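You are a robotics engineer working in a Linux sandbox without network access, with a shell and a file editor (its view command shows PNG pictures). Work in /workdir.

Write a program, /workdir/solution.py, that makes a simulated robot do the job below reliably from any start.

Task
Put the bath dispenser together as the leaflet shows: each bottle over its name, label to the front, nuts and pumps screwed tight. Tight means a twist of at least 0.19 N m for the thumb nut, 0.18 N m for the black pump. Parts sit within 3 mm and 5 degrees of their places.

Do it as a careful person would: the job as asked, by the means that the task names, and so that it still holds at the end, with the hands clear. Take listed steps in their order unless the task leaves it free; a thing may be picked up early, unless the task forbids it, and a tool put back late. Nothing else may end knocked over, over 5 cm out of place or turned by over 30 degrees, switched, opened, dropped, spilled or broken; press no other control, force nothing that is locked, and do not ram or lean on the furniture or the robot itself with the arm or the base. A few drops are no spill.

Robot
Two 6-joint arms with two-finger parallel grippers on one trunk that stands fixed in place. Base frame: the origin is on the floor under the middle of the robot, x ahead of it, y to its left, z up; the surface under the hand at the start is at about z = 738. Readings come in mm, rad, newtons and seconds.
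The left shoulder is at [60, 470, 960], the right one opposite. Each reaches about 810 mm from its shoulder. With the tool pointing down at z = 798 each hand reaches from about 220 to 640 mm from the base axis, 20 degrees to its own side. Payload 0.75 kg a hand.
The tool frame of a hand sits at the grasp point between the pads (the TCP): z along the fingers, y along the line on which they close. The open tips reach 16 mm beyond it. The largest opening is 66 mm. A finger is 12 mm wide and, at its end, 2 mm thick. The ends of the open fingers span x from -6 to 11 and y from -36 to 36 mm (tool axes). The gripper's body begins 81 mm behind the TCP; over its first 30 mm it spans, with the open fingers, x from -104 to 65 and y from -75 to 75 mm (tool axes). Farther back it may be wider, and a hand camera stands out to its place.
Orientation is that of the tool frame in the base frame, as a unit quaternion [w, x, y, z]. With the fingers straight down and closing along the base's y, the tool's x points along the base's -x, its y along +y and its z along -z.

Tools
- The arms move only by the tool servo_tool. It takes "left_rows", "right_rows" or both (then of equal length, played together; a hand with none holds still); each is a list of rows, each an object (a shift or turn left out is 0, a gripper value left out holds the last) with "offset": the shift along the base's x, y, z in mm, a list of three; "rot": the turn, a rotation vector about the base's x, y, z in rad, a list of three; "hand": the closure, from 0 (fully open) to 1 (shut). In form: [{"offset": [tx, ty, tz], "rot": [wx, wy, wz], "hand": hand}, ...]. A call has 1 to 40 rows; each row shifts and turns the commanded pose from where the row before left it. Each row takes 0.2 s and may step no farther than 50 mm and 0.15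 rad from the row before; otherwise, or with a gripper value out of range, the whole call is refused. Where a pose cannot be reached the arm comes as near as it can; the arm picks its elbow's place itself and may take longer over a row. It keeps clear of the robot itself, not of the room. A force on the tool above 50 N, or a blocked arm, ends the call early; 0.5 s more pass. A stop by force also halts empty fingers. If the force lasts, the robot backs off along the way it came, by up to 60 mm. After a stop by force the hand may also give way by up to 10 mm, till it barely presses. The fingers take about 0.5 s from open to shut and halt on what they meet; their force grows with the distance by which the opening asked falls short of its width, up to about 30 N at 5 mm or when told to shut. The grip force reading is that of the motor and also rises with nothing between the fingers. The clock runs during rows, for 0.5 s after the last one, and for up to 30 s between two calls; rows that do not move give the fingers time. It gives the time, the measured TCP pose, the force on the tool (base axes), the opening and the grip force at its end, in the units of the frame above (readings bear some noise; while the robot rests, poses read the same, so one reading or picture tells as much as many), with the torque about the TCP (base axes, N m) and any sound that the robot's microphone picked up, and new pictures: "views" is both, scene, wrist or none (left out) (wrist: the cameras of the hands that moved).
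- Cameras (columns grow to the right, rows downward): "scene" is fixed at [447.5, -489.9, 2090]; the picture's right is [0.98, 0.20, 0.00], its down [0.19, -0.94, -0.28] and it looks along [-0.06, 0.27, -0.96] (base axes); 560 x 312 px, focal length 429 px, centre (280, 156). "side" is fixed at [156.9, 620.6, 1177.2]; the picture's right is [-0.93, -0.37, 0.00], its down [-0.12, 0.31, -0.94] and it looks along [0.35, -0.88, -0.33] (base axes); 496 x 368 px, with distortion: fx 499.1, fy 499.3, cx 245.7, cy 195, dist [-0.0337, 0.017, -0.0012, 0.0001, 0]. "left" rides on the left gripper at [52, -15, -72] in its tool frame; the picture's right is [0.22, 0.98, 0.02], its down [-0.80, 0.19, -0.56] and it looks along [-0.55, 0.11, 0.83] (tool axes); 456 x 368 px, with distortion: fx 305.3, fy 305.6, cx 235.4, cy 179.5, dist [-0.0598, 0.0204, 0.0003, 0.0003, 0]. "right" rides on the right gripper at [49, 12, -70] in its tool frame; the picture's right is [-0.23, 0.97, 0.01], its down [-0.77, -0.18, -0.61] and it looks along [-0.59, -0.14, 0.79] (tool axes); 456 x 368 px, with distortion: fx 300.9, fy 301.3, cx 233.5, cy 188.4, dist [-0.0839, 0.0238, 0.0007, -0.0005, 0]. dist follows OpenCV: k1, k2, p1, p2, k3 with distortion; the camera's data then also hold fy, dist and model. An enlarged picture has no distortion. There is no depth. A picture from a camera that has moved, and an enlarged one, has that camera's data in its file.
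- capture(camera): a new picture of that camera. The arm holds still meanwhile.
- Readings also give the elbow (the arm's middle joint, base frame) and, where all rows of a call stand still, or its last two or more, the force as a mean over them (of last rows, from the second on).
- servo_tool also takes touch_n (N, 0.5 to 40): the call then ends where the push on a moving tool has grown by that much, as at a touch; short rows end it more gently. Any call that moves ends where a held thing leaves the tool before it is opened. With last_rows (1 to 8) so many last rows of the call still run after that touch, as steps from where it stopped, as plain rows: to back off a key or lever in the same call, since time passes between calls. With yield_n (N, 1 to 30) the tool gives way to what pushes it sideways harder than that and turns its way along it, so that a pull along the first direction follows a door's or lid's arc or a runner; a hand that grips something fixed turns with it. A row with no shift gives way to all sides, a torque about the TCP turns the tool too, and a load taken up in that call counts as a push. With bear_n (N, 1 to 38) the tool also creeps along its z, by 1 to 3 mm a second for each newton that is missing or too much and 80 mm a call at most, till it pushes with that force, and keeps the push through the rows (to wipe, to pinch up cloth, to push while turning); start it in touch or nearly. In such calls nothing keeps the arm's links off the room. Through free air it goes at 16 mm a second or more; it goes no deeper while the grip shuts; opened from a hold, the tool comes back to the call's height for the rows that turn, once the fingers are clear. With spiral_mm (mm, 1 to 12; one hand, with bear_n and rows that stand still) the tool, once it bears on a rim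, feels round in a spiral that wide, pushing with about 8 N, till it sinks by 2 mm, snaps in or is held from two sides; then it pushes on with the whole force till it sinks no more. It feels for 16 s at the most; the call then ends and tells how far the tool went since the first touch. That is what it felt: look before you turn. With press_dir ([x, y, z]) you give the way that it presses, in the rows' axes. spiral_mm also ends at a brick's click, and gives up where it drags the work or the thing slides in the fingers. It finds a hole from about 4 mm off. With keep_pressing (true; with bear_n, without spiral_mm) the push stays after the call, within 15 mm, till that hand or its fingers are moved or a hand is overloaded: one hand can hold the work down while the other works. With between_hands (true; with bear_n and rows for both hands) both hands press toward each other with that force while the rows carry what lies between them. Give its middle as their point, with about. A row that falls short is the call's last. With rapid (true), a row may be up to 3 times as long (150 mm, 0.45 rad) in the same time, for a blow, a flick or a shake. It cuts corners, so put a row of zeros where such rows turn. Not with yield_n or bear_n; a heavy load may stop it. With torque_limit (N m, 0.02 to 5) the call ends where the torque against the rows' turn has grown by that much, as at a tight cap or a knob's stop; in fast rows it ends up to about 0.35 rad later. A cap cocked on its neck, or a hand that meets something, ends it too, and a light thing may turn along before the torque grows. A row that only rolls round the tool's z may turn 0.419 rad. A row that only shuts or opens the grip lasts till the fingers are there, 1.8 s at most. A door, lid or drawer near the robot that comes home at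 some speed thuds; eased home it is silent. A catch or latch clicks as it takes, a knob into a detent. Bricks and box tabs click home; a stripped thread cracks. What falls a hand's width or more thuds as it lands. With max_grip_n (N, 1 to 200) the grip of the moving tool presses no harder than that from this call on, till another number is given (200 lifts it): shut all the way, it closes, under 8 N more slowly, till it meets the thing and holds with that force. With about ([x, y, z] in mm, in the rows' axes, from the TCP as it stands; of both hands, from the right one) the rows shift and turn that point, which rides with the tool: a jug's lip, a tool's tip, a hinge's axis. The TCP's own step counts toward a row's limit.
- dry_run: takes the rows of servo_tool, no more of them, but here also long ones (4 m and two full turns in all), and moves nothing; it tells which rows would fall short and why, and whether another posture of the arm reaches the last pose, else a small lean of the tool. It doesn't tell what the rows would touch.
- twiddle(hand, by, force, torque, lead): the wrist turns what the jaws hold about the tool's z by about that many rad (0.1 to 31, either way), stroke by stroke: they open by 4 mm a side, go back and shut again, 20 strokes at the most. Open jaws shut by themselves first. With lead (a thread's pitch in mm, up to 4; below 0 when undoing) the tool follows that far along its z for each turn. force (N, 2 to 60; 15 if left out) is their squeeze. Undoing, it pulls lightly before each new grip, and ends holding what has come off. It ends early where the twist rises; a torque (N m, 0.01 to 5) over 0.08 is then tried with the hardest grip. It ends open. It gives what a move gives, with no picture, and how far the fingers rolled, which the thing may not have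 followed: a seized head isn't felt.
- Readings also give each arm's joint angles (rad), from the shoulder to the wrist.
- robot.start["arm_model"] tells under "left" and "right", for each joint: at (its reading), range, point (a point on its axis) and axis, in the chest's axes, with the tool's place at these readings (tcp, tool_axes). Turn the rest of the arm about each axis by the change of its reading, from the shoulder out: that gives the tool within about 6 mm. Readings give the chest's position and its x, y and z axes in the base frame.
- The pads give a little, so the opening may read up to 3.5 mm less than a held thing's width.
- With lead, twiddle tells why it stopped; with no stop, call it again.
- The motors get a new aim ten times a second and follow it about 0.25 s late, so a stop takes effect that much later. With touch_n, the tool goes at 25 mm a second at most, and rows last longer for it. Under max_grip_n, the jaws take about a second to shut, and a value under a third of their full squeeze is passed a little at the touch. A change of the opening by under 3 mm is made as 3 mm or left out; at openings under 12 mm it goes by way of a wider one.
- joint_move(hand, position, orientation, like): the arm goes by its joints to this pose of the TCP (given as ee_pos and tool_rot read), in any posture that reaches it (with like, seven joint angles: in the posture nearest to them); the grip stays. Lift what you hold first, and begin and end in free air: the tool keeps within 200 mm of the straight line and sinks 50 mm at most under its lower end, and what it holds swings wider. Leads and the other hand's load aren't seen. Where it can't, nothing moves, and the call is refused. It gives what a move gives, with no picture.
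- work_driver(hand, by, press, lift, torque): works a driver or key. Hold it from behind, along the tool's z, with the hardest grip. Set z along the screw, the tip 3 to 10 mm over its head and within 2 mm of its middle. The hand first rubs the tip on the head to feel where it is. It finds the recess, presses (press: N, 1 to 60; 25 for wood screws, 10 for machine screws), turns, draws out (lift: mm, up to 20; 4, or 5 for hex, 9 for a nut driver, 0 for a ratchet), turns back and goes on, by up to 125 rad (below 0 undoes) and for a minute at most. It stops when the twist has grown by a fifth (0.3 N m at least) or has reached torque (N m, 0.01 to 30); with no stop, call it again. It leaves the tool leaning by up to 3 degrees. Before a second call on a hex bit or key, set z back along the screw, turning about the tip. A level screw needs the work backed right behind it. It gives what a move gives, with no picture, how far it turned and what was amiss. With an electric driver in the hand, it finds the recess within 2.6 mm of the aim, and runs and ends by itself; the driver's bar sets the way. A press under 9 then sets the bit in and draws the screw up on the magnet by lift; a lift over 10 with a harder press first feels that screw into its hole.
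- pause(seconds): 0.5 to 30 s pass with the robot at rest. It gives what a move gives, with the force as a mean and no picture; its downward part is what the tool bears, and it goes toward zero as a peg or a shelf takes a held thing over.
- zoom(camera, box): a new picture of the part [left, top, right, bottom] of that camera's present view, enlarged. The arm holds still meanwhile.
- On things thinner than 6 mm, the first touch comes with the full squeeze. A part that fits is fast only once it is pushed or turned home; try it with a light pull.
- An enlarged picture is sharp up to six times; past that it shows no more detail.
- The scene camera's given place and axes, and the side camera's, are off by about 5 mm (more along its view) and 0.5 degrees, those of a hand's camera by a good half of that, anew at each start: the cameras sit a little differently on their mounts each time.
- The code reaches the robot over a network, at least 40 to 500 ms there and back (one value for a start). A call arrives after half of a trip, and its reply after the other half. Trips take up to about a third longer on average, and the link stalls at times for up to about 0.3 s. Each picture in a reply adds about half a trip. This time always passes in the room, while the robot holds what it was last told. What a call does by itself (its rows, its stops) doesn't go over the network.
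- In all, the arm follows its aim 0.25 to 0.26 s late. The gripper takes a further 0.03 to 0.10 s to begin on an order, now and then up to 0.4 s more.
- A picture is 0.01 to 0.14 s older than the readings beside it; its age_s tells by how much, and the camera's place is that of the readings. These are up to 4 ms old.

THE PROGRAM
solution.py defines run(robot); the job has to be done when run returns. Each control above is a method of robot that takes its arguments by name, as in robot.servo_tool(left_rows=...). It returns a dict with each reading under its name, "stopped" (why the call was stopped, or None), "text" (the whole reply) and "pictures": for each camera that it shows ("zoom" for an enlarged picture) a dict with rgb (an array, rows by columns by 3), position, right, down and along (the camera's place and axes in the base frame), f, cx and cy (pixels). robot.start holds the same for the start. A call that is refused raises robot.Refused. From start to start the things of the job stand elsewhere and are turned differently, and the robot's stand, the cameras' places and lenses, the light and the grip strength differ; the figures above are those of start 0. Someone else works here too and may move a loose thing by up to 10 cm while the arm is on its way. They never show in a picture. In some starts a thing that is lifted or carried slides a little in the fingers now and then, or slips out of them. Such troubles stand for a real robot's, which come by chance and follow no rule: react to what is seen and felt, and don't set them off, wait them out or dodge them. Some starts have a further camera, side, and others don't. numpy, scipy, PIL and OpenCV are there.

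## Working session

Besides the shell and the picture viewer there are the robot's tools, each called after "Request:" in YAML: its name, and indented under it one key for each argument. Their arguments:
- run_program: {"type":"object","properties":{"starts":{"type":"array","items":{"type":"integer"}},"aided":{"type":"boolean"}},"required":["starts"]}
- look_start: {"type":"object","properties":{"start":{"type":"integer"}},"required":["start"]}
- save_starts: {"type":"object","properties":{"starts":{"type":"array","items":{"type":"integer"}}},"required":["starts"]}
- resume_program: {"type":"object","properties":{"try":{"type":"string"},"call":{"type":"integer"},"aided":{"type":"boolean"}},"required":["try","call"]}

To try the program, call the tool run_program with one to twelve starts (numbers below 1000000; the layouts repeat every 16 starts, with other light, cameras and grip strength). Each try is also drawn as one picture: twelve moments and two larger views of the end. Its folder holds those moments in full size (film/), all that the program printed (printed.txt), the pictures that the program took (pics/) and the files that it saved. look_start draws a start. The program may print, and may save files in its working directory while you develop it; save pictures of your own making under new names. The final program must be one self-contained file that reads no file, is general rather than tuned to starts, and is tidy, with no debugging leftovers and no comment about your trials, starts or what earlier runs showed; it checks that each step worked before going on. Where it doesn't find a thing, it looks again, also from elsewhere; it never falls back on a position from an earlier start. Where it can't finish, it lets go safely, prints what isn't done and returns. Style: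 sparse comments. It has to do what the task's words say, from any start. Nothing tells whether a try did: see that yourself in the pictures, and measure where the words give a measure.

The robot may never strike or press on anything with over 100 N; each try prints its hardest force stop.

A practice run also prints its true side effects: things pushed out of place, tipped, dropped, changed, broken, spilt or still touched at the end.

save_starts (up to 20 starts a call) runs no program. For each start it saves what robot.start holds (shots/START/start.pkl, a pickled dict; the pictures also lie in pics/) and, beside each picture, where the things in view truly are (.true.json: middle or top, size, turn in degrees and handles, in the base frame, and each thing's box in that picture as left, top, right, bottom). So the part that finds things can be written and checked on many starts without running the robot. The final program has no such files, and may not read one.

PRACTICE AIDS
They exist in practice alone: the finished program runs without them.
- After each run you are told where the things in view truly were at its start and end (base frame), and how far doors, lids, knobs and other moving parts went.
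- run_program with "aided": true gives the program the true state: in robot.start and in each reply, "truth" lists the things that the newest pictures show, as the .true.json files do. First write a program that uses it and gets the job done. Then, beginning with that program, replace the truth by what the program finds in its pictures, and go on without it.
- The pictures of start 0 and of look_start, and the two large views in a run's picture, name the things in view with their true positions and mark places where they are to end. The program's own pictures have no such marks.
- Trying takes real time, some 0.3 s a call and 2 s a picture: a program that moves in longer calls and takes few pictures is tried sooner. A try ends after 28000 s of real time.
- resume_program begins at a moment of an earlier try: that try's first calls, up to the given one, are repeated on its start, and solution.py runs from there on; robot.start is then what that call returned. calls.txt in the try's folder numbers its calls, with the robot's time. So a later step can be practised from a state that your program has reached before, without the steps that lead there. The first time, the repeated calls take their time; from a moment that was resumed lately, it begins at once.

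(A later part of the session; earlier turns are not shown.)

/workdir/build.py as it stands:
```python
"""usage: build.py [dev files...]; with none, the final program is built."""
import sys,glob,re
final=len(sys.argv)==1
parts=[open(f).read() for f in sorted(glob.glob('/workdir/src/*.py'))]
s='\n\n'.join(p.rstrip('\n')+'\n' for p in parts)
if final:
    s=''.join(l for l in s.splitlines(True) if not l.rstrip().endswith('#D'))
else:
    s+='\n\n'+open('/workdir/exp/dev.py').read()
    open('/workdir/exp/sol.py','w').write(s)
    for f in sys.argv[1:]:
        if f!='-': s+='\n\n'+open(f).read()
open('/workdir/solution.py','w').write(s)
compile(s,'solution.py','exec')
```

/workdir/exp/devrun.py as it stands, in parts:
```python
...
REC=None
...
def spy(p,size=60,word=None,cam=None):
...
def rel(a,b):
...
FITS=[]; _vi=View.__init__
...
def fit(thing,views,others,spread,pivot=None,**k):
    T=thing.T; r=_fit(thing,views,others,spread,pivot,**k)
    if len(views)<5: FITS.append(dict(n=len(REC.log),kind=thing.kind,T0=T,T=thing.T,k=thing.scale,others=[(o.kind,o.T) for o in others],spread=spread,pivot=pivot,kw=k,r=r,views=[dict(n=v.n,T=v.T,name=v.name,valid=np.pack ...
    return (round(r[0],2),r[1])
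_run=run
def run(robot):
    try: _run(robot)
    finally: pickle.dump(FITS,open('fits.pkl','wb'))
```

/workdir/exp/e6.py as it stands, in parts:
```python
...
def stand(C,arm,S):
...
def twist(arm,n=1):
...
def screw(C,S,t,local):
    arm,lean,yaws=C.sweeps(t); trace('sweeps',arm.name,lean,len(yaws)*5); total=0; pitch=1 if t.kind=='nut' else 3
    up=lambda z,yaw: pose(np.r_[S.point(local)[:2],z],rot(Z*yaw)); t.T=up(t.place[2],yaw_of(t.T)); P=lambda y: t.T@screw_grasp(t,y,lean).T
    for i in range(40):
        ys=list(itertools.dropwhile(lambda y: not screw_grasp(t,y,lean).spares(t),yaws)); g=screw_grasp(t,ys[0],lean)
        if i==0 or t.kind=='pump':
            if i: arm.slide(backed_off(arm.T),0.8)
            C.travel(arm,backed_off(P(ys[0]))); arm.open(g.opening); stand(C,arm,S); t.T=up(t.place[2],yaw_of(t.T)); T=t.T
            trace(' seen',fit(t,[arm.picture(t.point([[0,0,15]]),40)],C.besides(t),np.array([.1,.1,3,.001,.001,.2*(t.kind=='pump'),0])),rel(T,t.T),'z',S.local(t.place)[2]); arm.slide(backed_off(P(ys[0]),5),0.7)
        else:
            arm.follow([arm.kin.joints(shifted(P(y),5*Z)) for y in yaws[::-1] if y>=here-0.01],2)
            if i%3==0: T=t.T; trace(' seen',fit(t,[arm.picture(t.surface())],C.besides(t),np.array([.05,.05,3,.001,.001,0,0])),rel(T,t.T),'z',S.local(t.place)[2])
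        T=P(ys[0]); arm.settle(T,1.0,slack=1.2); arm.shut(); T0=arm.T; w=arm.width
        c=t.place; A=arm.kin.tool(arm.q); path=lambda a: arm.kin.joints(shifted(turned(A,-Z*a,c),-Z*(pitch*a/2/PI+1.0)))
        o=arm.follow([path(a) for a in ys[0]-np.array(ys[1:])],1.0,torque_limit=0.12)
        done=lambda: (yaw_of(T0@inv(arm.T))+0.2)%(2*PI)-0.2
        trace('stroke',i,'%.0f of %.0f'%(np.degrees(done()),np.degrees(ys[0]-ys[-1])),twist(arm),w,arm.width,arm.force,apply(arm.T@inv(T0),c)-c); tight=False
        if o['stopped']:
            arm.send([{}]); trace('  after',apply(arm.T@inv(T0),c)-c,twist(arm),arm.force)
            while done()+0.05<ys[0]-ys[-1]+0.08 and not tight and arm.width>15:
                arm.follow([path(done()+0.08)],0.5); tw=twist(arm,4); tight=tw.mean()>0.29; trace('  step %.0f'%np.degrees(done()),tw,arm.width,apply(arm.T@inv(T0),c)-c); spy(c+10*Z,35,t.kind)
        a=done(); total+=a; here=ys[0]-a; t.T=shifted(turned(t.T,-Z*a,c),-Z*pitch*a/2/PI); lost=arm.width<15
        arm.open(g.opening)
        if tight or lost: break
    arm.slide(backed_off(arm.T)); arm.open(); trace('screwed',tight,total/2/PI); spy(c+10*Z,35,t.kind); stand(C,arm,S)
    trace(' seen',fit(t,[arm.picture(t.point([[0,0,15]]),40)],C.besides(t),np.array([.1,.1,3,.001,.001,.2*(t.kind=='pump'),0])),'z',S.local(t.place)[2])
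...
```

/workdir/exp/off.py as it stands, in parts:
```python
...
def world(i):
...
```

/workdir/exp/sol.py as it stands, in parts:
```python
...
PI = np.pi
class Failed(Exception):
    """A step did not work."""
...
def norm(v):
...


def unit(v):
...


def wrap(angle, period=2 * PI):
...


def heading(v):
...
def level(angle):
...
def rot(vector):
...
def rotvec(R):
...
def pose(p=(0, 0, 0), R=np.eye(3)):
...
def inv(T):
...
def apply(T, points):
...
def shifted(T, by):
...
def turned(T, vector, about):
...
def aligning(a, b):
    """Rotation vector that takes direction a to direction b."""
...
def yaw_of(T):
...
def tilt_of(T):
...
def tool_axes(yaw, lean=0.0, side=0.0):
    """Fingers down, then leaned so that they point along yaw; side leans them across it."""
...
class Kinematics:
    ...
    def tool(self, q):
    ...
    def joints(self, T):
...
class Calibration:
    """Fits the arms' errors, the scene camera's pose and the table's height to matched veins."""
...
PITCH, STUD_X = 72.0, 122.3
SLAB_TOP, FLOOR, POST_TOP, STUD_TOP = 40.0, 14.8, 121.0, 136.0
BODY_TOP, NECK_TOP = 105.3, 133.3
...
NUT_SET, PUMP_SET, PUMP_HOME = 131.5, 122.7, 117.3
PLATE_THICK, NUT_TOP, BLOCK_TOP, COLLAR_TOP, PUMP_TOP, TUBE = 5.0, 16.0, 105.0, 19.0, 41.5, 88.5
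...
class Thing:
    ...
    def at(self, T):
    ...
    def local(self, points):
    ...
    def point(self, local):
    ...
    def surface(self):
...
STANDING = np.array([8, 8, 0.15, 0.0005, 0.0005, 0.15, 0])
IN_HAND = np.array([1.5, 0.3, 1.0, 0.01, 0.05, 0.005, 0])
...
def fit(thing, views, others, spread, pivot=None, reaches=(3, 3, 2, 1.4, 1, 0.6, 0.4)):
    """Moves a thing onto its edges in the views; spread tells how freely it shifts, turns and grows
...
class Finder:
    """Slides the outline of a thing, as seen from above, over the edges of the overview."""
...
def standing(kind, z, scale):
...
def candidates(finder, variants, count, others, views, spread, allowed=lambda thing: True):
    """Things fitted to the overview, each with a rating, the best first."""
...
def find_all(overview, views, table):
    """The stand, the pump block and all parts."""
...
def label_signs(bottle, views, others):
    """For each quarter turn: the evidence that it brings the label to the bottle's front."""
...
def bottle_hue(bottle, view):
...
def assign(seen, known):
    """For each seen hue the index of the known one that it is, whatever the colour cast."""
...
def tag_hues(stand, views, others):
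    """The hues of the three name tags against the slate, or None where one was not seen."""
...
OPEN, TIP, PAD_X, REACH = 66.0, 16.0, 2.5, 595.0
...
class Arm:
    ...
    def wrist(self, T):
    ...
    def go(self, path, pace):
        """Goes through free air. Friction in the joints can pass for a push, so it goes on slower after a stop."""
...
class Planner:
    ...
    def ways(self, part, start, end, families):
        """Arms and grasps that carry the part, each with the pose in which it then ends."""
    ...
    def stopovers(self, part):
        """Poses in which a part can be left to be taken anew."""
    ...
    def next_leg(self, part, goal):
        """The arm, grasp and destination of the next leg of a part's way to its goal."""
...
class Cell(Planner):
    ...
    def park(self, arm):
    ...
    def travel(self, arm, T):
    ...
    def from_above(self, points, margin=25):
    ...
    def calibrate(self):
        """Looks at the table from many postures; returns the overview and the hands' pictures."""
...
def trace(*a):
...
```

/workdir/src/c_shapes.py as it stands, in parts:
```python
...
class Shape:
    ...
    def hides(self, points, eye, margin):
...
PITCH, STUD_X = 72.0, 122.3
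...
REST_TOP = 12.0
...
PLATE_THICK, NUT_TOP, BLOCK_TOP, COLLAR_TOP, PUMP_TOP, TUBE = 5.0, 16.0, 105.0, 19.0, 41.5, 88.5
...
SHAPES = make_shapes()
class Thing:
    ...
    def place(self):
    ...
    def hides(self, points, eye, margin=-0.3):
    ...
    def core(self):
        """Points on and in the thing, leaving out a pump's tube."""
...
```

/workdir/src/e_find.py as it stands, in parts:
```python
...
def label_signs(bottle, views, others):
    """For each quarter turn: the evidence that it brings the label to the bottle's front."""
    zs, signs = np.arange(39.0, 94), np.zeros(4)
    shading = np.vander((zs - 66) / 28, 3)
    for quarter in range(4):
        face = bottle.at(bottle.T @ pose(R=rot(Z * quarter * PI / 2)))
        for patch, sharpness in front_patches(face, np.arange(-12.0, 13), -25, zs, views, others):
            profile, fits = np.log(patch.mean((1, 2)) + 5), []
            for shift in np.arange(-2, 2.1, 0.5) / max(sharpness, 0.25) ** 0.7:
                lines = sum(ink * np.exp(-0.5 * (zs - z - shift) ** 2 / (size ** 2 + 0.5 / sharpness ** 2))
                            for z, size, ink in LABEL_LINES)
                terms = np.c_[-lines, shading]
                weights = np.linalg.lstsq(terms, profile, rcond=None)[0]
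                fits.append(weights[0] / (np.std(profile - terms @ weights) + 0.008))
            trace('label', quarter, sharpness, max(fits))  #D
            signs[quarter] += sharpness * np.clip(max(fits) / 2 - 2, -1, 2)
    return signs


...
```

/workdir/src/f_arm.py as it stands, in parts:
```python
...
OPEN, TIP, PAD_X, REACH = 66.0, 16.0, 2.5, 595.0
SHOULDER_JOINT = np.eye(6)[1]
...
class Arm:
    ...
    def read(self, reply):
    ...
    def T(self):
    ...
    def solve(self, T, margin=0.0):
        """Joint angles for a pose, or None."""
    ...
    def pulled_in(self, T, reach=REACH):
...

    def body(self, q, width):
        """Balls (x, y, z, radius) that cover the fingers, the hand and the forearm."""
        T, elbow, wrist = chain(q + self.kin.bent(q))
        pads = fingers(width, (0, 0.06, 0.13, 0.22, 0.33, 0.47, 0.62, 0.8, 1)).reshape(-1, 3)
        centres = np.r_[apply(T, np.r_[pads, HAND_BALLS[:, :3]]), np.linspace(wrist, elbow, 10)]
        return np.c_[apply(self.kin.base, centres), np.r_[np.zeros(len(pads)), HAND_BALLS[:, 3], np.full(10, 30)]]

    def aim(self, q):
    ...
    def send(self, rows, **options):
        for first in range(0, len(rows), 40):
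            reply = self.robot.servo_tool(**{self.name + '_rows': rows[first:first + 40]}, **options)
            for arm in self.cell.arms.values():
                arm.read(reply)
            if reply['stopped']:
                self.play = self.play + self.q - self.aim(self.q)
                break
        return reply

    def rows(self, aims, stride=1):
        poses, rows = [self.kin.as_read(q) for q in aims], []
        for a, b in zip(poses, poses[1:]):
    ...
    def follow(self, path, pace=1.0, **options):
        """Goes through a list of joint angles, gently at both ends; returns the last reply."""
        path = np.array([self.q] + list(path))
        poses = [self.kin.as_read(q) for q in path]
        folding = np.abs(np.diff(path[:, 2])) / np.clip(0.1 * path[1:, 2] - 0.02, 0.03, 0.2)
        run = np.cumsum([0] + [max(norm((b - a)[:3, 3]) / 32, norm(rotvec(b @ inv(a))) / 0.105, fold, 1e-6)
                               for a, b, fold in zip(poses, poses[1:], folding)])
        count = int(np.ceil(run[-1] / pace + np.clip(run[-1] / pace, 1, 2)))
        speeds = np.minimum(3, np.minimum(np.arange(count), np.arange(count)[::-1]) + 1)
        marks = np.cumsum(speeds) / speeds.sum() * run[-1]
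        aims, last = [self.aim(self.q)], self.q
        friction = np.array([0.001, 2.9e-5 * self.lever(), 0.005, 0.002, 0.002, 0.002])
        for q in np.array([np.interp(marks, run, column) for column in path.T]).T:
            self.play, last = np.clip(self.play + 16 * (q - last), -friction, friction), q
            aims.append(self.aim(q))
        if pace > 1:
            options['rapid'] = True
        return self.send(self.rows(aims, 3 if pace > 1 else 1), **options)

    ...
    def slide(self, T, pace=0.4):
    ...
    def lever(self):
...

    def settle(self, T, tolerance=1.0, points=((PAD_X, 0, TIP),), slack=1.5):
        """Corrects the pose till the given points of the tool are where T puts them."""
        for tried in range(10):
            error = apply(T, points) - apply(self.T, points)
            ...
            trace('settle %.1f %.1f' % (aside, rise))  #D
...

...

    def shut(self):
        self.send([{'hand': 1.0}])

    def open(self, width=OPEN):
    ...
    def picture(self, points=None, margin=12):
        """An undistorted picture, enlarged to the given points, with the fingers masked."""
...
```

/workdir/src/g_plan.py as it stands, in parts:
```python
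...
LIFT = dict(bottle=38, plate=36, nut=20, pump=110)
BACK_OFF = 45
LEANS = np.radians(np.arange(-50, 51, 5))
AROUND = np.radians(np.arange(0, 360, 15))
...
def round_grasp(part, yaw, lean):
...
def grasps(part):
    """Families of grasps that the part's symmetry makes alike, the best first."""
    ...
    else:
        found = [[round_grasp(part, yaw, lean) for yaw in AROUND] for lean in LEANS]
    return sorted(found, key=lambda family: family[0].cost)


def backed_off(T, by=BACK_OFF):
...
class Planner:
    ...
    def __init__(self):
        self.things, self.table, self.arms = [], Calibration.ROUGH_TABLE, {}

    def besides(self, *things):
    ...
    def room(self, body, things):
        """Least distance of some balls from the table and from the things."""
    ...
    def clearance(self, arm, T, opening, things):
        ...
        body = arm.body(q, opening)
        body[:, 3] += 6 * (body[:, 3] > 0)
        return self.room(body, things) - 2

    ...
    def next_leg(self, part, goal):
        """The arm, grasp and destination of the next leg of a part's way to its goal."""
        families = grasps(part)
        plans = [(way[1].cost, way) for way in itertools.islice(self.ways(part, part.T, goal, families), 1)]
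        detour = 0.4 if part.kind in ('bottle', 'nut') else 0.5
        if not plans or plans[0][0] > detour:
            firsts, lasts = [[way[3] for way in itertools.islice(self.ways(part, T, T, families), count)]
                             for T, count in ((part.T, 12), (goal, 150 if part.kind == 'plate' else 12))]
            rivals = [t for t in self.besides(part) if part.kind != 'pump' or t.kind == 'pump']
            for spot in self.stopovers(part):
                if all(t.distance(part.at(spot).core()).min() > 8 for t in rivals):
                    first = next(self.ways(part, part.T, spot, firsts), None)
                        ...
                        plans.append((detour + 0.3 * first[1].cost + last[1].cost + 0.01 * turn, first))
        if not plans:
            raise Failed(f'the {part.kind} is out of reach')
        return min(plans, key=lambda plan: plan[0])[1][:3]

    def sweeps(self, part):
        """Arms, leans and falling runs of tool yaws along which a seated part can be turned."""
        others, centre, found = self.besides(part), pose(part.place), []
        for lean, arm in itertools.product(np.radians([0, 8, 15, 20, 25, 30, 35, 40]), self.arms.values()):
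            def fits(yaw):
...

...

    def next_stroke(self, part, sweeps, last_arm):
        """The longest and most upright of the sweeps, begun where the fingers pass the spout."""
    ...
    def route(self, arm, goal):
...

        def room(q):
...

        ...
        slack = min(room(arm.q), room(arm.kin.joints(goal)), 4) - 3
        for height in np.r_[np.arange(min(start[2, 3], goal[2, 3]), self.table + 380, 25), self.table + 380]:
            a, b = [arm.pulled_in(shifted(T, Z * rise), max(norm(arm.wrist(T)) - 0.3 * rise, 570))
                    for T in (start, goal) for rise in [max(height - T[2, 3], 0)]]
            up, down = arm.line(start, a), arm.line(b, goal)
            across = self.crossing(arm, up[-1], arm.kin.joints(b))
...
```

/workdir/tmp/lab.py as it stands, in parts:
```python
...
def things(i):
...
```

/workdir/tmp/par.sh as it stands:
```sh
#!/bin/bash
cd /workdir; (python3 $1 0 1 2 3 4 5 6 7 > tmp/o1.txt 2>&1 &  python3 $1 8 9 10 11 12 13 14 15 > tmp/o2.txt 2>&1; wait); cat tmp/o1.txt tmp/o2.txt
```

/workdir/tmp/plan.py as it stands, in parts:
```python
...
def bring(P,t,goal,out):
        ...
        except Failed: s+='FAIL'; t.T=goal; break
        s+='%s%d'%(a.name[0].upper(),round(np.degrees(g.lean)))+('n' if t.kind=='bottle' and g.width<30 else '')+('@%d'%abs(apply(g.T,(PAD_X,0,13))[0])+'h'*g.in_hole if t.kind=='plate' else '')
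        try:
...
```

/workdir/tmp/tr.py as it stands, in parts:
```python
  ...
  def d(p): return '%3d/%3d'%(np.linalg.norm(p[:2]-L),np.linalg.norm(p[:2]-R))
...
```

```bash
cd /workdir && python3 - <<'E'
import re
def sub(f,a,b):
    s=open(f).read(); assert s.count(a)==1,(f,a,s.count(a)); open(f,'w').write(s.replace(a,b))
f='src/f_arm.py'
s=open(f).read(); i=s.index('    def settle('); j=s.index('    def shut(')
s=s[:i]+'''    def raised(self, T, by):
        """The pose from which the shoulder alone lowers the tool to T."""
        return self.kin.tool(self.kin.joints(T) - SHOULDER_JOINT * by / self.lever())

    def settle(self, T, tolerance=1.0, points=((PAD_X, 0, TIP),), slack=1.5):
        """Corrects the pose till the given points of the tool are where T puts them."""
        owed = 0.0
        for tried in range(10):
            error = apply(T, points) - apply(self.T, points)
            aside, rise = max(norm(error[:, :2]).max(), 40 * norm(rotvec(T @ inv(self.T)))), error[:, 2].mean()
            trace('settle %.1f %.1f' % (aside, rise))  #D
            if aside < tolerance * (1 + 0.08 * tried) and abs(rise) < slack:
                return
            owed = max(owed - rise, 0) if tried else 0
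            if owed > 14:
                self.play[1] += owed / self.lever()
                raise Failed('something is under the hand')
            self.slide(shifted(T, -Z * rise * (abs(rise) < 0.6 * slack)))

    def lower(self, z, press=9.0):
        """Sinks by the shoulder alone till the tool is at height z or bears on something."""
        owed = 0.0
        while owed < press and self.T[2, 3] > z:
            before = self.T[2, 3]
            step = np.clip(before - z + 1.5, 4, 8)
            self.follow([self.q + SHOULDER_JOINT * step / self.lever()], 0.2)
            owed = max(owed + step - before + self.T[2, 3], 0)
            trace('lower %.1f owed %.1f' % (self.T[2, 3] - z, owed), self.force)  #D
        self.play[1] += owed / self.lever()
        return self.T[2, 3] <= z

'''+s[j:]
open(f,'w').write(s)
sub(f,'''                self.play = self.play + self.q - self.aim(self.q)
                break
        return reply''','''                self.play = self.play + self.q - self.aim(self.q)
                break
        if self.held and self.width < 3:
            lost, self.held = self.held, None
            raise Failed(f'the {lost.kind} slipped out of the fingers')
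        return reply''')
sub(f,'''        if pace > 1:
            options['rapid'] = True
        return self.send(self.rows(aims, 3 if pace > 1 else 1), **options)''','''        if pace > 1:
            options['rapid'] = True
        return self.send(self.rows(aims, 3 if pace > 1 else 1), **options)''')
f='src/g_plan.py'
sub(f,'''        found = [[round_grasp(part, yaw, lean) for yaw in AROUND] for lean in LEANS]''',
'''        found = [[round_grasp(part, yaw, lean) for yaw in np.radians(np.arange(0, 360, 5))] for lean in LEANS]''')
sub(f,'''        self.things, self.table, self.arms = [], Calibration.ROUGH_TABLE, {}
''','''        self.things, self.table, self.arms, self.margin = [], Calibration.ROUGH_TABLE, {}, MARGINS[0]
''')
sub(f,'body[:, 3] += 6 * (body[:, 3] > 0)','body[:, 3] += (self.margin - 2) * (body[:, 3] > 0)')
sub(f,'BACK_OFF = 45\n','BACK_OFF, MARGINS = 45, (8, 5, 2.5)\n')
sub(f,'''        """The arm, grasp and destination of the next leg of a part's way to its goal."""
        families = grasps(part)
''','''        """The arm, grasp and destination of the next leg of a part's way to its goal."""
        families = grasps(part)
        for self.margin in MARGINS:
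            plans = self.plans(part, goal, families)
            if plans:
                return min(plans, key=lambda plan: plan[0])[1][:3]
        raise Failed(f'the {part.kind} is out of reach')

    def plans(self, part, goal, families):
''')
sub(f,'''        if not plans:
            raise Failed(f'the {part.kind} is out of reach')
        return min(plans, key=lambda plan: plan[0])[1][:3]
''','''        return plans
''')
sub(f,'''        others, centre, found = self.besides(part), pose(part.place), []
''','''        others, centre, found, self.margin = self.besides(part), pose(part.place), [], MARGINS[0]
''')
f='src/e_find.py'
sub(f,"signs[quarter] += sharpness * np.clip(max(fits) / 2 - 2, -1, 2)","signs[quarter] += max(sharpness - 0.13, 0) * np.clip(max(fits) - 3, -1.5, 2)")
sub('tmp/plan.py',"'h'*g.in_hole if t.kind=='plate' else '')","'h'*g.in_hole if t.kind=='plate' else '')+'!'*MARGINS.index(P.margin)")
E
cat > tmp/ed.py <<'E'
def sub(f,a,b):
    f='/workdir/'+f; s=open(f).read(); assert s.count(a)==1,(f,a,s.count(a)); open(f,'w').write(s.replace(a,b))
def cut(f,a,b,new):
    f='/workdir/'+f; s=open(f).read(); assert s.count(a)==1,(f,a,s.count(a)); i=s.index(a); j=s.index(b,i+1) if b else len(s); open(f,'w').write(s[:i]+new+s[j:])
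E
python3 build.py - && tmp/par.sh tmp/plan.py
```

```text
0 b:L0R15 b:R0 b:L20R0 p:R10@35 n:R15(18R20) n:R5(7R0) p:R10(6R8) p:R0(3R0) p:R0(3R0) 7s
1 b:L0R0 b:L0R0 b:L40 p:R5@114 n:R30(22L25) n:R5(7R0) p:R30(7LR35) p:R15(8R8) p:R0(4R0) 13s
2 b:L5R0 b:L20 b:L-40 p:R35@110hR25@111 n:R-5L10(18L20) n:R20(7R0) p:R30L35(8L40) p:R30(10LR40) p:R15(7R20) 25s
3 b:L0R0 b:L0R5 b:L40 p:R5@108 n:R0L15(20L25) n:R0(7R0) p:R30(11LR35) p:R15(8R20) p:R0(3R0) 16s
4 b:L0R-5 b:L0R20 b:L15NOROUTE p:L20@114 n:R40!L5(17L8) n:R30(7R0) p:R45(10LR40) p:R30(9R35) p:R20(8R20) 24s
5 b:R25 b:L0R0 b:L30R5 p:R5@106 n:R15(18L20) n:R0(7R0) p:R15(6R20) p:R5(4R0) p:R0(3R0) 6s
6 b:L0R30 b:L25L15 b:L0NOROUTE p:FAIL n:R0L0(7L0) n:R-40R10(18R15) p:R30L30(3L0) p:R40(9LR35) p:R30(6R40) 42s
7 b:L0R10 b:L0R-25 b:L35 p:L-25@108hL30@109 n:R-5L15(20L20) n:R-25!!R0(7R0) p:R50(9L40) p:R35(12LR40) p:R20(8R20) 34s
8 b:L0R0 b:L-25R0 b:L0R0 p:R0@0 n:R15(18R15) n:R5(7R0) p:R5(3R0) p:R0(3R0) p:R0(2R0) 6s
9 b:L-20R0 b:L0R0 b:L0R15 p:R10@38 n:R25(22R35) n:R15(7R0) p:R25(6R40) p:R10(4R0) p:R0(4R0) 8s
10 b:L0R0 b:L0R15 b:L10NOROUTE p:L15@118 n:R0L0(7L0) n:R25(7R0) p:R35(7L35) p:R25(8R40) p:R10(3R0) 19s
11 b:L0R0 b:L5R20 b:L40 p:R10@110 n:R15L15(22L20) n:R30(7R0) p:R40(13L40) p:R25(8R40) p:R10(4R8) 23s
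12 b:R30R0 b:R15 b:L0R0 p:R10@0 n:R0(7R0) n:FAIL(7R0) p:R0(4R0) p:R0(2R0) p:R0(3R0) 33s
13 b:L0R0 b:L0R5 b:L20L10 p:R-15@0 n:R10L0(7L0) n:R35R0(7R0) p:R30(7LR30) p:R15(8R20) p:R0(3R0) 25s
14 b:R0 b:L50nR0 b:L0R15 p:R15@33 n:R25(31R30) n:R5!(7R0) p:R25(8R35) p:R10(3R0) p:R0(3R0) 15s
15 b:L0R0 b:L15 b:L0 p:L10@103 n:R5L0(7L0) n:R0(7R0) p:R25L20(5L8) p:R25(9LR35) p:R40(7R15) 19s
```

```bash
cd /workdir && cat > tmp/dbg.py <<'E'
import sys; sys.path[:0]=['/workdir/exp']
from off import *
for i in (4,6,10):
    P=world(i); K=lambda k:[t for t in P.things if t.kind==k]; S=K('stand')[0]; at=lambda *p: pose(S.point(p),S.T[:3,:3])
    B=sorted(K('bottle'),key=lambda t:t.name); B[0].T=at(72,0,FLOOR); B[1].T=at(0,0,FLOOR); t=B[2]
    a,g,to=P.next_leg(t,at(-72,0,FLOOR)); q0=a.kin.joints(shifted(t.T@g.T,Z*g.lift)); q1=a.kin.joints(shifted(to@g.T,Z*g.lift)); print(i,q0,q1)
    for T in (t.T@g.T,to@g.T): print('  ',[round(norm(a.wrist(shifted(T,Z*h)))) for h in (0,40,80,120,160)],T[:3,2])
P=world(6); K=lambda k:[t for t in P.things if t.kind==k]; S=K('stand')[0]; at=lambda *p: pose(S.point(p),S.T[:3,:3])
for b,x in zip(sorted(K('bottle'),key=lambda t:t.name),(72,0,-72)): b.T=at(x,0,FLOOR)
t=K('plate')[0]; F=grasps(t); d=lambda w:(w[0].name[0],round(apply(w[1].T,(PAD_X,0,13))[0]),round(np.degrees(w[1].lean)),round(float(w[1].T[2,1]),1),'h'*w[1].in_hole)
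print([d(w) for w in P.ways(t,t.T,t.T,F)])
G=at(0,0,POST_TOP); print([d(w) for w in P.ways(t,G,G,F)][:60])
for s in P.stopovers(t): print(round(np.degrees(yaw_of(s))),[d(w) for w in P.ways(t,s,s,F)][:10],[d(w) for w in P.ways(t,t.T,s,F)][:3],[d(w) for w in P.ways(t,s,G,F)][:3])
E
python3 tmp/dbg.py | tr -d "',"
```

```text
4 [-0.24  0.42  1.6  -0.25  0.98  1.07] [-0.72  0.93  0.63 -0.17  1.38  0.72]
   [454 463 475 490 507] [ 0.1  -0.24 -0.97]
   [584 592 602 615 630] [ 0.04 -0.26 -0.97]
6 [-0.51  0.35  1.74  0.    1.05  0.94] [-0.77  0.86  0.78  0.    1.49  0.46]
   [426 435 447 463 481] [ 0.  0. -1.]
   [573 581 591 604 619] [ 0.  0. -1.]
10 [-0.59  0.51  1.48 -0.14  1.03  0.82] [-0.76  0.89  0.73 -0.12  1.39  0.76]
   [477 485 496 510 526] [ 0.04 -0.17 -0.98]
   [577 584 595 607 622] [ 0.01 -0.17 -0.98]
[(r -105 35 -0.1 h) (r -105 40 -0.1 h) (r -105 -35 0.1 h) (r -105 40 -0.2 h) (r -105 -40 0.2 h) (r -105 50 -0.1 h)]
[(l -34 10 0.0 ) (l 0 20 0.0 ) (l 0 -15 0.0 ) (l -34 15 0.0 ) (l -34 -10 0.0 ) (l 0 25 0.0 ) (l -34 20 0.0 ) (l -34 -15 0.0 ) (l 0 -20 0.0 ) (l -106 0 0.0 ) (l -106 0 0.0 ) (l -106 5 0.0 ) (l -106 5 0.0 ) (l -106 -5 0.0 ) (l -106 -5 0.0 ) (l -106 10 0.0 ) (l -106 10 0.0 ) (l -34 25 0.0 ) (l 34 25 0.0 ) (l 0 15 0.1 ) (l 0 30 0.0 ) (l -34 5 0.1 ) (l -34 -20 0.0 ) (l -106 15 0.0 ) (l -106 -10 0.0 ) (l -106 -10 0.0 ) (l 0 -25 0.0 ) (l -34 -5 -0.1 ) (l -34 10 -0.1 ) (l -34 10 0.1 ) (l 0 20 -0.1 ) (l 0 20 0.1 ) (l 0 -15 -0.1 ) (l -34 15 -0.1 ) (l -34 15 0.1 ) (l -106 20 0.0 ) (l -34 -10 -0.1 ) (l -34 -10 0.1 ) (l -34 30 0.0 ) (l 34 30 0.0 ) (l -106 -15 0.0 ) (l 34 -25 0.0 ) (l -34 -25 0.0 ) (l 0 35 0.0 ) (l 0 25 -0.1 ) (l 0 25 0.1 ) (l -34 20 -0.1 ) (l -34 20 0.1 ) (l 0 -30 0.0 ) (l -34 -15 -0.1 ) (l -34 -15 0.1 ) (l 0 -20 -0.1 ) (l 0 -20 0.1 ) (l -106 25 0.0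 ) (r 106 25 0.0 ) (l -106 0 -0.1 ) (l -106 0 -0.1 ) (l -106 0 0.1 ) (l -106 0 0.1 ) (l -106 5 -0.1 )]
85 [(r -105 25 0.0 h) (r -105 30 0.0 h) (r -105 -25 0.0 h) (r -105 -30 0.0 h)] [] []
115 [(l 106 50 -0.1 ) (l 106 -50 0.1 ) (r -105 40 -0.2 h) (r -105 -40 0.2 h)] [(r -105 40 -0.2 h) (r -105 -40 0.2 h)] [(l 106 50 -0.1 ) (l 106 -50 0.1 )]
78 [(r -106 10 -0.2 ) (r -105 15 0.1 h) (r -105 20 0.1 h) (r -105 -15 -0.1 h) (r -105 25 0.1 h) (r -105 -20 -0.1 h) (r -105 30 0.1 h) (r -105 -25 -0.1 h)] [] [(r -106 10 -0.2 )]
122 [(r -105 45 -0.1 h)] [] []
70 [] [] []
130 [] [] []
```

```bash
cd /workdir && python3 - <<'E'
import sys; sys.path[:0]=['tmp']
from ed import *
sub('src/f_arm.py','''    def body(self, q, width):''','''    def leaned_in(self, T, reach):
        for _ in range(12):
            wrist = self.wrist(T)
            if norm(wrist) > reach:
                T = turned(T, 0.025 * np.cross(level(heading(wrist)), Z), T[:3, 3])
        return self.pulled_in(T, reach)

    def body(self, q, width):''')
cut('src/g_plan.py','''        for height in np.r_[np.arange(min(start''','''            up, down =''','''        heights = np.r_[np.arange(min(start[2, 3], goal[2, 3]), self.table + 380, 25), self.table + 380]
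        for within_reach, height in itertools.product((arm.pulled_in, arm.leaned_in), heights):
            a, b = [within_reach(shifted(T, Z * rise), max(norm(arm.wrist(T)) - 0.3 * rise, 570))
                    for T in (start, goal) for rise in [max(height - T[2, 3], 0)]]
''')
E
cat > src/i_hand.py <<'E'
# ---------------------------------------------------------------- handling parts

PLATE_ENDS = (-STUD_X, 0, 0), (STUD_X, 0, 0)
# For a part and what takes it: the heights above its seat at which it has to pass an edge, and the points that must fit.
ENTRIES = {
    ('bottle', 'stand'): [(SLAB_TOP - FLOOR, [(25, 25, 0), (-25, -25, 0)])],
    ('plate', 'stand'): [(FLOOR + NECK_TOP - POST_TOP, PLATE_ENDS), (STUD_TOP - POST_TOP, PLATE_ENDS)],
    ('nut', 'stand'): [(STUD_TOP - NUT_SET, [(0, 0, 0)])],
    ('pump', 'bottle'): [(NECK_TOP - PUMP_SET + TUBE, [(0, 0, -TUBE)]), (NECK_TOP - PUMP_SET, [(0, 0, 0)])],
    ('pump', 'block'): [(TUBE, [(0, 0, -TUBE)])]}
PECKS = np.r_[np.zeros((2, 3)), 1.5 * level(np.arange(5) * 0.8 * PI), 3 * level(np.arange(7) * 6 * PI / 7)]
LEAD = dict(nut=1.0, pump=2.8)
SNUG, TIGHT = 0.09, 0.26  # N m


class Handler(Cell):
    def host_of(self, part, T):
        """The thing in or on which a part at this pose sits."""
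        for kind, (x, y) in ('bottle', (9, 9)), ('stand', (140, 45)), ('block', (115, 35)):
            for thing in self.all(kind):
                u, v, w = np.abs(thing.local(T[:3, 3]))
                if u < x and v < y and w > 8 and (kind != 'bottle' or part.kind == 'pump'):
                    return thing
        return None

    def move(self, thing, T):
        """Notes a thing's new pose; what it carries goes along."""
        held = [arm.held for arm in self.arms.values()]
        for rider in [t for t in self.besides(thing, *held) if self.host_of(t, t.T) is thing]:
            self.move(rider, T @ inv(thing.T) @ rider.T)
        thing.T = T

    def locate(self, thing, views, spread=STANDING, guesses=(), pivot=None, least=0.42):
        """Corrects a thing's pose by the views; tells whether they show it there or at one of the guesses."""
        best = None
        for T in [thing.T, *guesses]:
            trial = thing.at(T)
            share, count = fit(trial, views, self.besides(thing), spread, pivot)
            trace('  fit', thing.kind, share, count, rel(thing.T, trial.T))  #D
            if count > 25 and share > least:
                least, best = share + 0.02, trial.T
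        trace('locate', thing.kind, least - 0.02, 'LOST' if best is None else rel(thing.T, best))  #D
        if best is not None:
            self.move(thing, best)
        return best is not None

    def look(self, arm, thing, margin=12, **options):
        points = thing.surface()
        views = [arm.picture(points, margin), self.from_above(points)]
        found = self.locate(thing, views, **options)
        if found and thing.kind == 'bottle':
            thing.signs += label_signs(thing, views, self.besides(thing))
        return found

    def look_at_load(self, arm):
        """Sees how the part sits in the fingers, where it may have slid or swung down."""
        part, pivot = arm.held, arm.T @ pose((PAD_X, 0, TIP - 3))
        slides = [shifted(part.T, -Z * by) for by in (4, 8, 12, 17, 23, 30)]
        swings = [turned(part.T, by * pivot[:3, 1], pivot[:3, 3]) for by in (-0.3, -0.2, -0.12, -0.05, 0.05, 0.12, 0.2, 0.3)]
        if not self.look(arm, part, spread=IN_HAND, guesses=slides + swings, pivot=pivot):
            raise Failed(f'the {part.kind} does not sit well in the fingers')
        arm.grip = inv(arm.T) @ part.T

    def look_at_host(self, arm, host):
        if host.kind == 'bottle':
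            self.look_at_host(arm, self.host_of(host, host.T))
        elif not self.look(arm, host, least=0.3):
            raise Failed(f'the {host.kind} has moved')

    def pick(self, arm, grasp, part):
        self.travel(arm, backed_off(part.T @ grasp.T))
        arm.open(grasp.opening)
        for _ in range(2):
            if not self.look(arm, part):
                raise Failed(f'the {part.kind} is not where it was')
            T = part.T @ grasp.T
            if arm.T[2, 3] > T[2, 3] + 25:
                arm.slide(backed_off(T, 14))
        arm.settle(backed_off(T, 6), 2, slack=4)
        arm.settle(T, 1.2)
        arm.shut()
        trace('gripped', part.kind, arm.width, grasp.width, rel(T, arm.T))  #D
        if abs(arm.width + 1.5 - grasp.width) > 5:
            raise Failed(f'the fingers missed the {part.kind}')
        arm.held, arm.grip = part, inv(grasp.T)
        arm.grip[::2, 3] = (inv(arm.T) @ part.T)[::2, 3]
        arm.slide(shifted(arm.T, Z * grasp.lift), 0.3)
        self.look_at_load(arm)

    def put(self, arm, grasp, spot):
        part, host = arm.held, self.host_of(arm.held, spot)
        entries = ENTRIES.get((part.kind, host.kind), []) if host else []
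        seat = inv(host.T) @ spot if host else spot

        def tool(height):
            T = shifted(host.T @ seat if host else seat, Z * height) @ inv(arm.grip)
            if arm.solve(T, -0.04) is None:
                raise Failed(f'the {part.kind} cannot be set down as it is held')
            return T

        if grasp.in_hole:
            arm.slide(tool(grasp.lift), 0.3)
        else:
            self.travel(arm, tool(grasp.lift + 4))
        for height, points in entries:
            for aside in PECKS:
                self.look_at_load(arm)
                self.look_at_host(arm, host)
                T = shifted(tool(height * part.scale), aside)
                arm.settle(arm.raised(T, 6), 0.8, apply(arm.grip, np.array(points) * part.scale), 2.5)
                passed = arm.lower(T[2, 3] - min(height / 2, 4))
                trace('PECK', part.kind, height, aside[:2], passed, rel(T @ arm.grip, part.T))  #D
                if passed:
                    break
                arm.slide(shifted(arm.T, 9 * Z), 0.25)
            else:
                raise Failed(f'the {part.kind} does not go in')
            if height > 50:
                arm.slide(tool((height - TUBE + 14) * part.scale), 0.25)
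        if not entries:
            self.look_at_load(arm)
            arm.settle(tool(min(8, grasp.lift)), 2, slack=4)
        arm.lower(tool(0)[2, 3] - 12, 6)
        trace('SEATED', part.kind, rel(tool(0) @ arm.grip, part.T))  #D
        resting = tool(0) @ arm.grip
        self.let_go(arm)
        if not self.look(arm, part, guesses=[resting]):
            raise Failed(f'the {part.kind} did not stay as it was put')

    def let_go(self, arm):
        arm.follow([arm.q])
        arm.held = None
        arm.open(arm.width + 16)
        arm.slide(backed_off(arm.T))
E
```

```text
(no output)
```

```bash
cd /workdir && python3 - <<'E'
import sys; sys.path[:0]=['tmp']
from ed import *
f='src/i_hand.py'
cut(f,'''            if height > 50:''','''        trace('SEATED\'''','''            if height > TUBE:
                arm.slide(tool((height - TUBE + 14) * part.scale), 0.25)
        if entries:
            if arm.T[2, 3] > tool(8)[2, 3]:
                arm.slide(tool(4), 0.2)
        else:
            self.look_at_load(arm)
            arm.settle(tool(6), 2, slack=4)
        arm.lower(tool(0)[2, 3] - 12, 6)
''')
sub(f,'self.all(kind)','self.every(kind)')
sub('src/g_plan.py','''    def besides(self''','''    def every(self, kind):
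        return [t for t in self.things if t.kind == kind]

    def besides(self''')
sub('src/c_shapes.py','''kind, SHAPES[kind], T, scale
''','''kind, SHAPES[kind], T, scale
        self.signs = np.zeros(4)
''')
open(f,'a').write('''
    def grip_round(self, arm, part, yaw, lean, views):
        """Takes a new grip on a seated nut or pump, from just above it."""
        before = part.T
        views = views + [arm.picture(part.core())]
        if not self.locate(part, views, np.array([3, 3, 1, 0.0005, 0.0005, 0.2 * (part.kind == 'pump'), 0])):
            raise Failed(f'the {part.kind} has left its thread')
        if norm((part.T - before)[:2, 3]) > 2.5:
            seen = part.T
            self.look_at_host(arm, self.host_of(part, before))
            part.T = seen
        grasp = round_grasp(part, yaw, lean)
        T = pose(part.place) @ grasp.T
        if arm.T[2, 3] > T[2, 3] + 20:
            arm.slide(backed_off(T, 5), 0.7)
        arm.settle(T, slack=1.2)
        arm.shut()
        if abs(arm.width + 1.5 - grasp.width) > 4:
            raise Failed(f'the fingers missed the {part.kind}')

    def stroke(self, arm, part, span, pace, limit):
        """Turns the gripped part clockwise; returns the angle, and whether the twist reached the limit."""
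        start, centre = arm.kin.tool(arm.q), part.place

        def screwed(T, angle):
            return shifted(turned(T, -Z * angle, centre), -Z * LEAD[part.kind] * angle / (2 * PI))

        path = [arm.kin.joints(shifted(screwed(start, angle), -Z)) for angle in np.linspace(0, span, int(span / 0.08) + 2)[1:]]
        stop = arm.follow(path, pace, torque_limit=limit)['stopped']
        angle = wrap(yaw_of(start @ inv(arm.T)) - span / 2) + span / 2
        trace('stroke', part.kind, arm.name, '%.0f of %.0f' % (np.degrees(angle), np.degrees(span)), limit, bool(stop), 'tw', arm.torque[2], 'w', arm.width, arm.force, apply(arm.T @ inv(start), centre) - centre, 'z', self.stand.local(centre)[2])  #D
        part.T = screwed(part.T, angle)
        return angle, 'torque' in (stop or '')

    def screw(self, part):
        """Runs the part down in long strokes, then tightens it in slow ones till two in a row meet the full twist."""
        sweeps, opening = self.sweeps(part), round_grasp(part, 0, 0).opening
        arm, last, views = None, None, []
        snug, slow, firm, total = SNUG, 0, 0, 0.0
        for _ in range(70):
            now, lean, yaws = self.next_stroke(part, sweeps, arm)
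            yaws = yaws[:44]
            if part.kind == 'nut' and last == (now, lean):
                back = np.linspace(yaws[0] - angle, yaws[0], int(abs(angle) / 0.1) + 2)
                arm.go([arm.kin.joints(pose(part.place + 5 * Z) @ round_grasp(part, yaw, lean).T) for yaw in back], 2)
            else:
                if arm:
                    arm.slide(backed_off(arm.T), 0.7)
                arm, last = now, (now, lean)
                self.travel(arm, backed_off(pose(part.place) @ round_grasp(part, yaws[0], lean).T))
                if abs(arm.width - opening) > 3:
                    arm.open(opening)
            self.grip_round(arm, part, yaws[0], lean, views)
            span = yaws[0] - yaws[-1]
            angle, met = self.stroke(arm, part, *((min(span, 0.45), 0.115, TIGHT) if slow else (span, 1.0, snug)))
            arm.open(opening)
            total += angle
            firm = firm + 1 if slow and met else 0
            if firm == 2 or total * LEAD[part.kind] > 2 * PI * 10:
                break
            snug += 0.03 * (slow == 1 and not met)
            slow = 3 if met else max(slow - 1, 0)
            views = [arm.picture(part.core())]
        arm.slide(backed_off(arm.T))
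        trace('SCREWED', part.kind, firm, total / 2 / PI, self.stand.local(part.place))  #D
        if firm < 2:
            raise Failed(f'the {part.kind} does not get tight')
''')
E
cat > src/j_job.py <<'E'
# ---------------------------------------------------------------- the job

class Job(Handler):
    def __init__(self, robot):
        super().__init__(robot)
        self.stand, self.done = None, []

    def survey(self):
        """Finds everything; returns the bottles in the order of their name tags."""
        overview, views = self.calibrate()
        overview = self.overview()
        self.things = find_all(overview, views, self.table)
        self.stand, bottles = self.things[0], self.every('bottle')
        if self.stand.T[0, 1] < 0:
            self.stand.T = self.stand.T @ pose(R=rot(Z * PI))
        for bottle in bottles:
            bottle.signs += label_signs(bottle, [overview] + views, self.besides(bottle))
        tags = tag_hues(self.stand, views, self.besides(self.stand))
        if tags is None:
            raise Failed('the name tags cannot be read')
        return [bottles[i] for i in assign(tags, [bottle_hue(bottle, overview) for bottle in bottles])]

    def view_of(self, thing, middle, facing):
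        """A hand picture of an upright face from as straight ahead as can be, or None."""
        others, best = self.besides(thing), (0.15, None, None)
        corners = middle + np.array([u * np.cross(Z, facing) + v * Z for u in (-14, 0, 14) for v in (-28, 0, 28)])
        for arm, distance, aside, above in itertools.product(
                self.arms.values(), (190, 260, 340), np.linspace(-1.2, 1.2, 9), (0.6, 0.8, 1.0, 1.2)):
            way = level(heading(facing) + aside) * np.cos(above) + Z * np.sin(above)
            worth = way @ facing * (190 / distance) ** 0.5
            R = tool_axes(heading(-way), PI / 2 - above - 0.6)
            R = rot(aligning(R @ arm.lens[:3, 2], -unit(way - 0.12 * Z))) @ R
            eye = middle + distance * way
            T = pose(eye - R @ arm.lens[:3, 3], R)
            if (worth > best[0] and arm.solve(T, 0.06) is not None
                    and self.room(arm.body(arm.solve(T), OPEN), self.things) > 30
                    and not any(t.hides(corners, eye, 2).any() for t in others)):
                best = worth, arm, T
        _, arm, T = best
        if arm is None:
            return None
        self.travel(arm, T)
        arm.open()
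        return arm.picture(corners, 25)

    def face(self, bottle, surely):
        """Turns the bottle's frame so that the label is its front; looks at its sides while in doubt."""
        unseen = [0, 1, 2, 3]
        while unseen and (surely or np.diff(np.sort(bottle.signs))[-1] < 0.25):
            quarter = max(unseen, key=lambda i: bottle.signs[i])
            unseen.remove(quarter)
            facing = level(yaw_of(bottle.T) + (quarter - 1) * PI / 2)
            view = self.view_of(bottle, bottle.point(66 * Z) + 25 * facing, facing)
            if view:
                signs = label_signs(bottle, [view], self.besides(bottle))
                bottle.signs = np.clip(bottle.signs, -1, 1) + signs
                surely = surely and signs[quarter] < 0
            trace('face', quarter, bool(view), bottle.signs)  #D
        quarter = int(bottle.signs.argmax())
        bottle.T, bottle.signs = bottle.T @ pose(R=rot(Z * quarter * PI / 2)), np.roll(bottle.signs, -quarter)

    def refresh(self):
        """Checks from above that the loose things are where they were, and finds those that are not."""
        overview = self.overview()
        lost = [t for t in self.besides(*self.done) if not self.locate(t, [overview], least=0.33)]
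        finder = Finder(overview)
        for thing in list(lost):
            heights = dict(plate=[REST_TOP], pump=[BLOCK_TOP * thing.scale]).get(thing.kind, [0])
            variants = [v for z in heights for v in standing(thing.kind, self.table + z, thing.scale)]
            found = candidates(finder, variants, 6, self.besides(*lost), [], STANDING)
            trace('REFOUND', thing.kind, thing.place, [(round(r, 2), t.place.round()) for r, t in found[:2]])  #D
            if found and found[0][0] > 0.85:
                self.move(thing, found[0][1].T)
                thing.signs = np.zeros(4)
            lost.remove(thing)

    def seat(self, spot):
        return pose(self.stand.point(spot), self.stand.T[:3, :3])

    def sits(self, part, spot):
        off = inv(self.seat(spot)) @ part.T
        turn = wrap(yaw_of(off), dict(bottle=2 * PI, plate=PI).get(part.kind, 1e-3))
        return norm(off[:3, 3]) < 3 and max(tilt_of(off), abs(turn)) < np.radians(4.5)

    def recover(self):
        for arm in self.arms.values():
            if arm.held:
                arm.lower(self.table)
            if arm.T[2, 3] < self.table + 200:
                self.let_go(arm)

    def install(self, part, spot):
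        stale = True
        for _ in range(6):
            try:
                if stale:
                    self.refresh()
                if part.kind == 'bottle':
                    self.face(part, self.sits(part, spot))
                if self.sits(part, spot):
                    if part.kind in LEAD:
                        self.screw(part)
                    self.done.append(part)
                    return
                arm, grasp, destination = self.next_leg(part, self.seat(spot))
                trace('LEG', part.kind, arm.name, 'lean', np.degrees(grasp.lean), 'w', grasp.width, apply(grasp.T, (PAD_X, 0, 13)), part.place, destination[:3, 3], 'margin', self.margin)  #D
                self.pick(arm, grasp, part)
                self.put(arm, grasp, destination)
                stale = False
            except Failed as trouble:
                print('Trying again:', trouble)
                trace('TROUBLE', trouble)  #D
                self.recover()
                stale = True
        raise Failed(f'the {part.kind} could not be fitted')

    def assemble(self):
        for bottle, x in zip(self.survey(), (-PITCH, 0, PITCH)):
            self.install(bottle, (x, 0, FLOOR))
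        self.install(self.every('plate')[0], (0, 0, POST_TOP))
        for nut, x in zip(sorted(self.every('nut'), key=lambda t: t.place[0]), (-STUD_X, STUD_X)):
            self.install(nut, (x, 0, NUT_SET))
        for pump, x in zip(sorted(self.every('pump'), key=lambda t: t.place[0]), (-PITCH, 0, PITCH)):
            self.install(pump, (x, 0, FLOOR + PUMP_SET))


def run(robot):
    job = Job(robot)
    try:
        job.assemble()
        print('The dispenser is assembled.')
    except Failed as trouble:
        print('Not done:', trouble)
    for arm in job.arms.values():
        job.park(arm)
E
cat > exp/main.py <<'E'
main=run
E
cat exp/dev.py; grep -n "def rel" -A2 exp/*.py | head
```

```text
import pickle, time, sys, os, traceback
np.set_printoptions(precision=2,suppress=True,linewidth=200)
TRACE=[]
def trace(*a):
    TRACE.append(' '.join(str(np.round(x,2)) if isinstance(x,(float,np.ndarray)) else str(x) for x in a))
exp/devrun.py:36:def rel(a,b):
exp/devrun.py-37-    d=inv(a)@b; return np.r_[d[:3,3],np.degrees(rotvec(d))].round(1)
exp/devrun.py-38-FITS=[]; _vi=View.__init__
--
exp/e6.py:45:def release(C,arm,g,goal):
exp/e6.py-46-    t=arm.held; arm.open(g.opening); arm.held=None; trace('opened',rel(goal,arm.T@arm.grip))
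exp/e6.py-47-    arm.slide(backed_off(arm.T)); arm.open(); t.T=goal if t.kind!='pump' else t.T
```

```bash
cd /workdir && python3 - <<'E'
import sys; sys.path[:0]=['tmp']
from ed import *
cut('exp/devrun.py','    if len(views)<5: FITS.append','    return (round','''    if len(views)<5 and views[0].valid.size<4e5:
        FITS.append(dict(n=len(REC.log),kind=thing.kind,T0=T,T=thing.T,k=thing.scale,others=[(o.kind,o.T) for o in others],spread=spread,pivot=pivot,kw=k,r=r,views=[v.n for v in views]))
        for v in views: VIEWS[v.n]=dict(T=v.T,name=v.name,valid=np.packbits(v.valid))
''')
sub('exp/devrun.py',"FITS=[]; ","FITS=[]; VIEWS={}; ")
sub('exp/devrun.py',"pickle.dump(FITS,","pickle.dump((FITS,VIEWS),")
sub('src/j_job.py',"trace('TROUBLE', trouble)  #D","trace('TROUBLE', trouble); spy(part.place, 100)  #D")
open('exp/dev.py','a').write('''def rel(a,b):
    d=inv(a)@b; return np.r_[d[:3,3],np.degrees(rotvec(d))].round(1)
''')
E
cat > dev.sh <<'E'
#!/bin/bash
cd /workdir && python3 build.py exp/main.py "$@" exp/devrun.py
E
chmod +x dev.sh; python3 build.py - && tmp/par.sh tmp/plan.py | grep -E "NOROUTE|FAIL"; ./dev.sh; df -h /workdir | tail -1; du -sh runs; python3 -m pyflakes solution.py 2>&1 | head
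```

```text
6 b:L0R30 b:L25L15 b:L0 p:FAIL n:R0L0(7L0) n:R-40R10(18R15) p:R30L30(3L0) p:R40(9LR35) p:R30(6R40) 40s
12 b:R30R0 b:R15 b:L0R0 p:R10@0 n:R0(7R0) n:FAIL(7R0) p:R0(4R0) p:R0(2R0) p:R0(3R0) 32s
/dev/vda        252G  2.9G   79G   4% /
782M	runs
python3.13: No module named pyflakes
```

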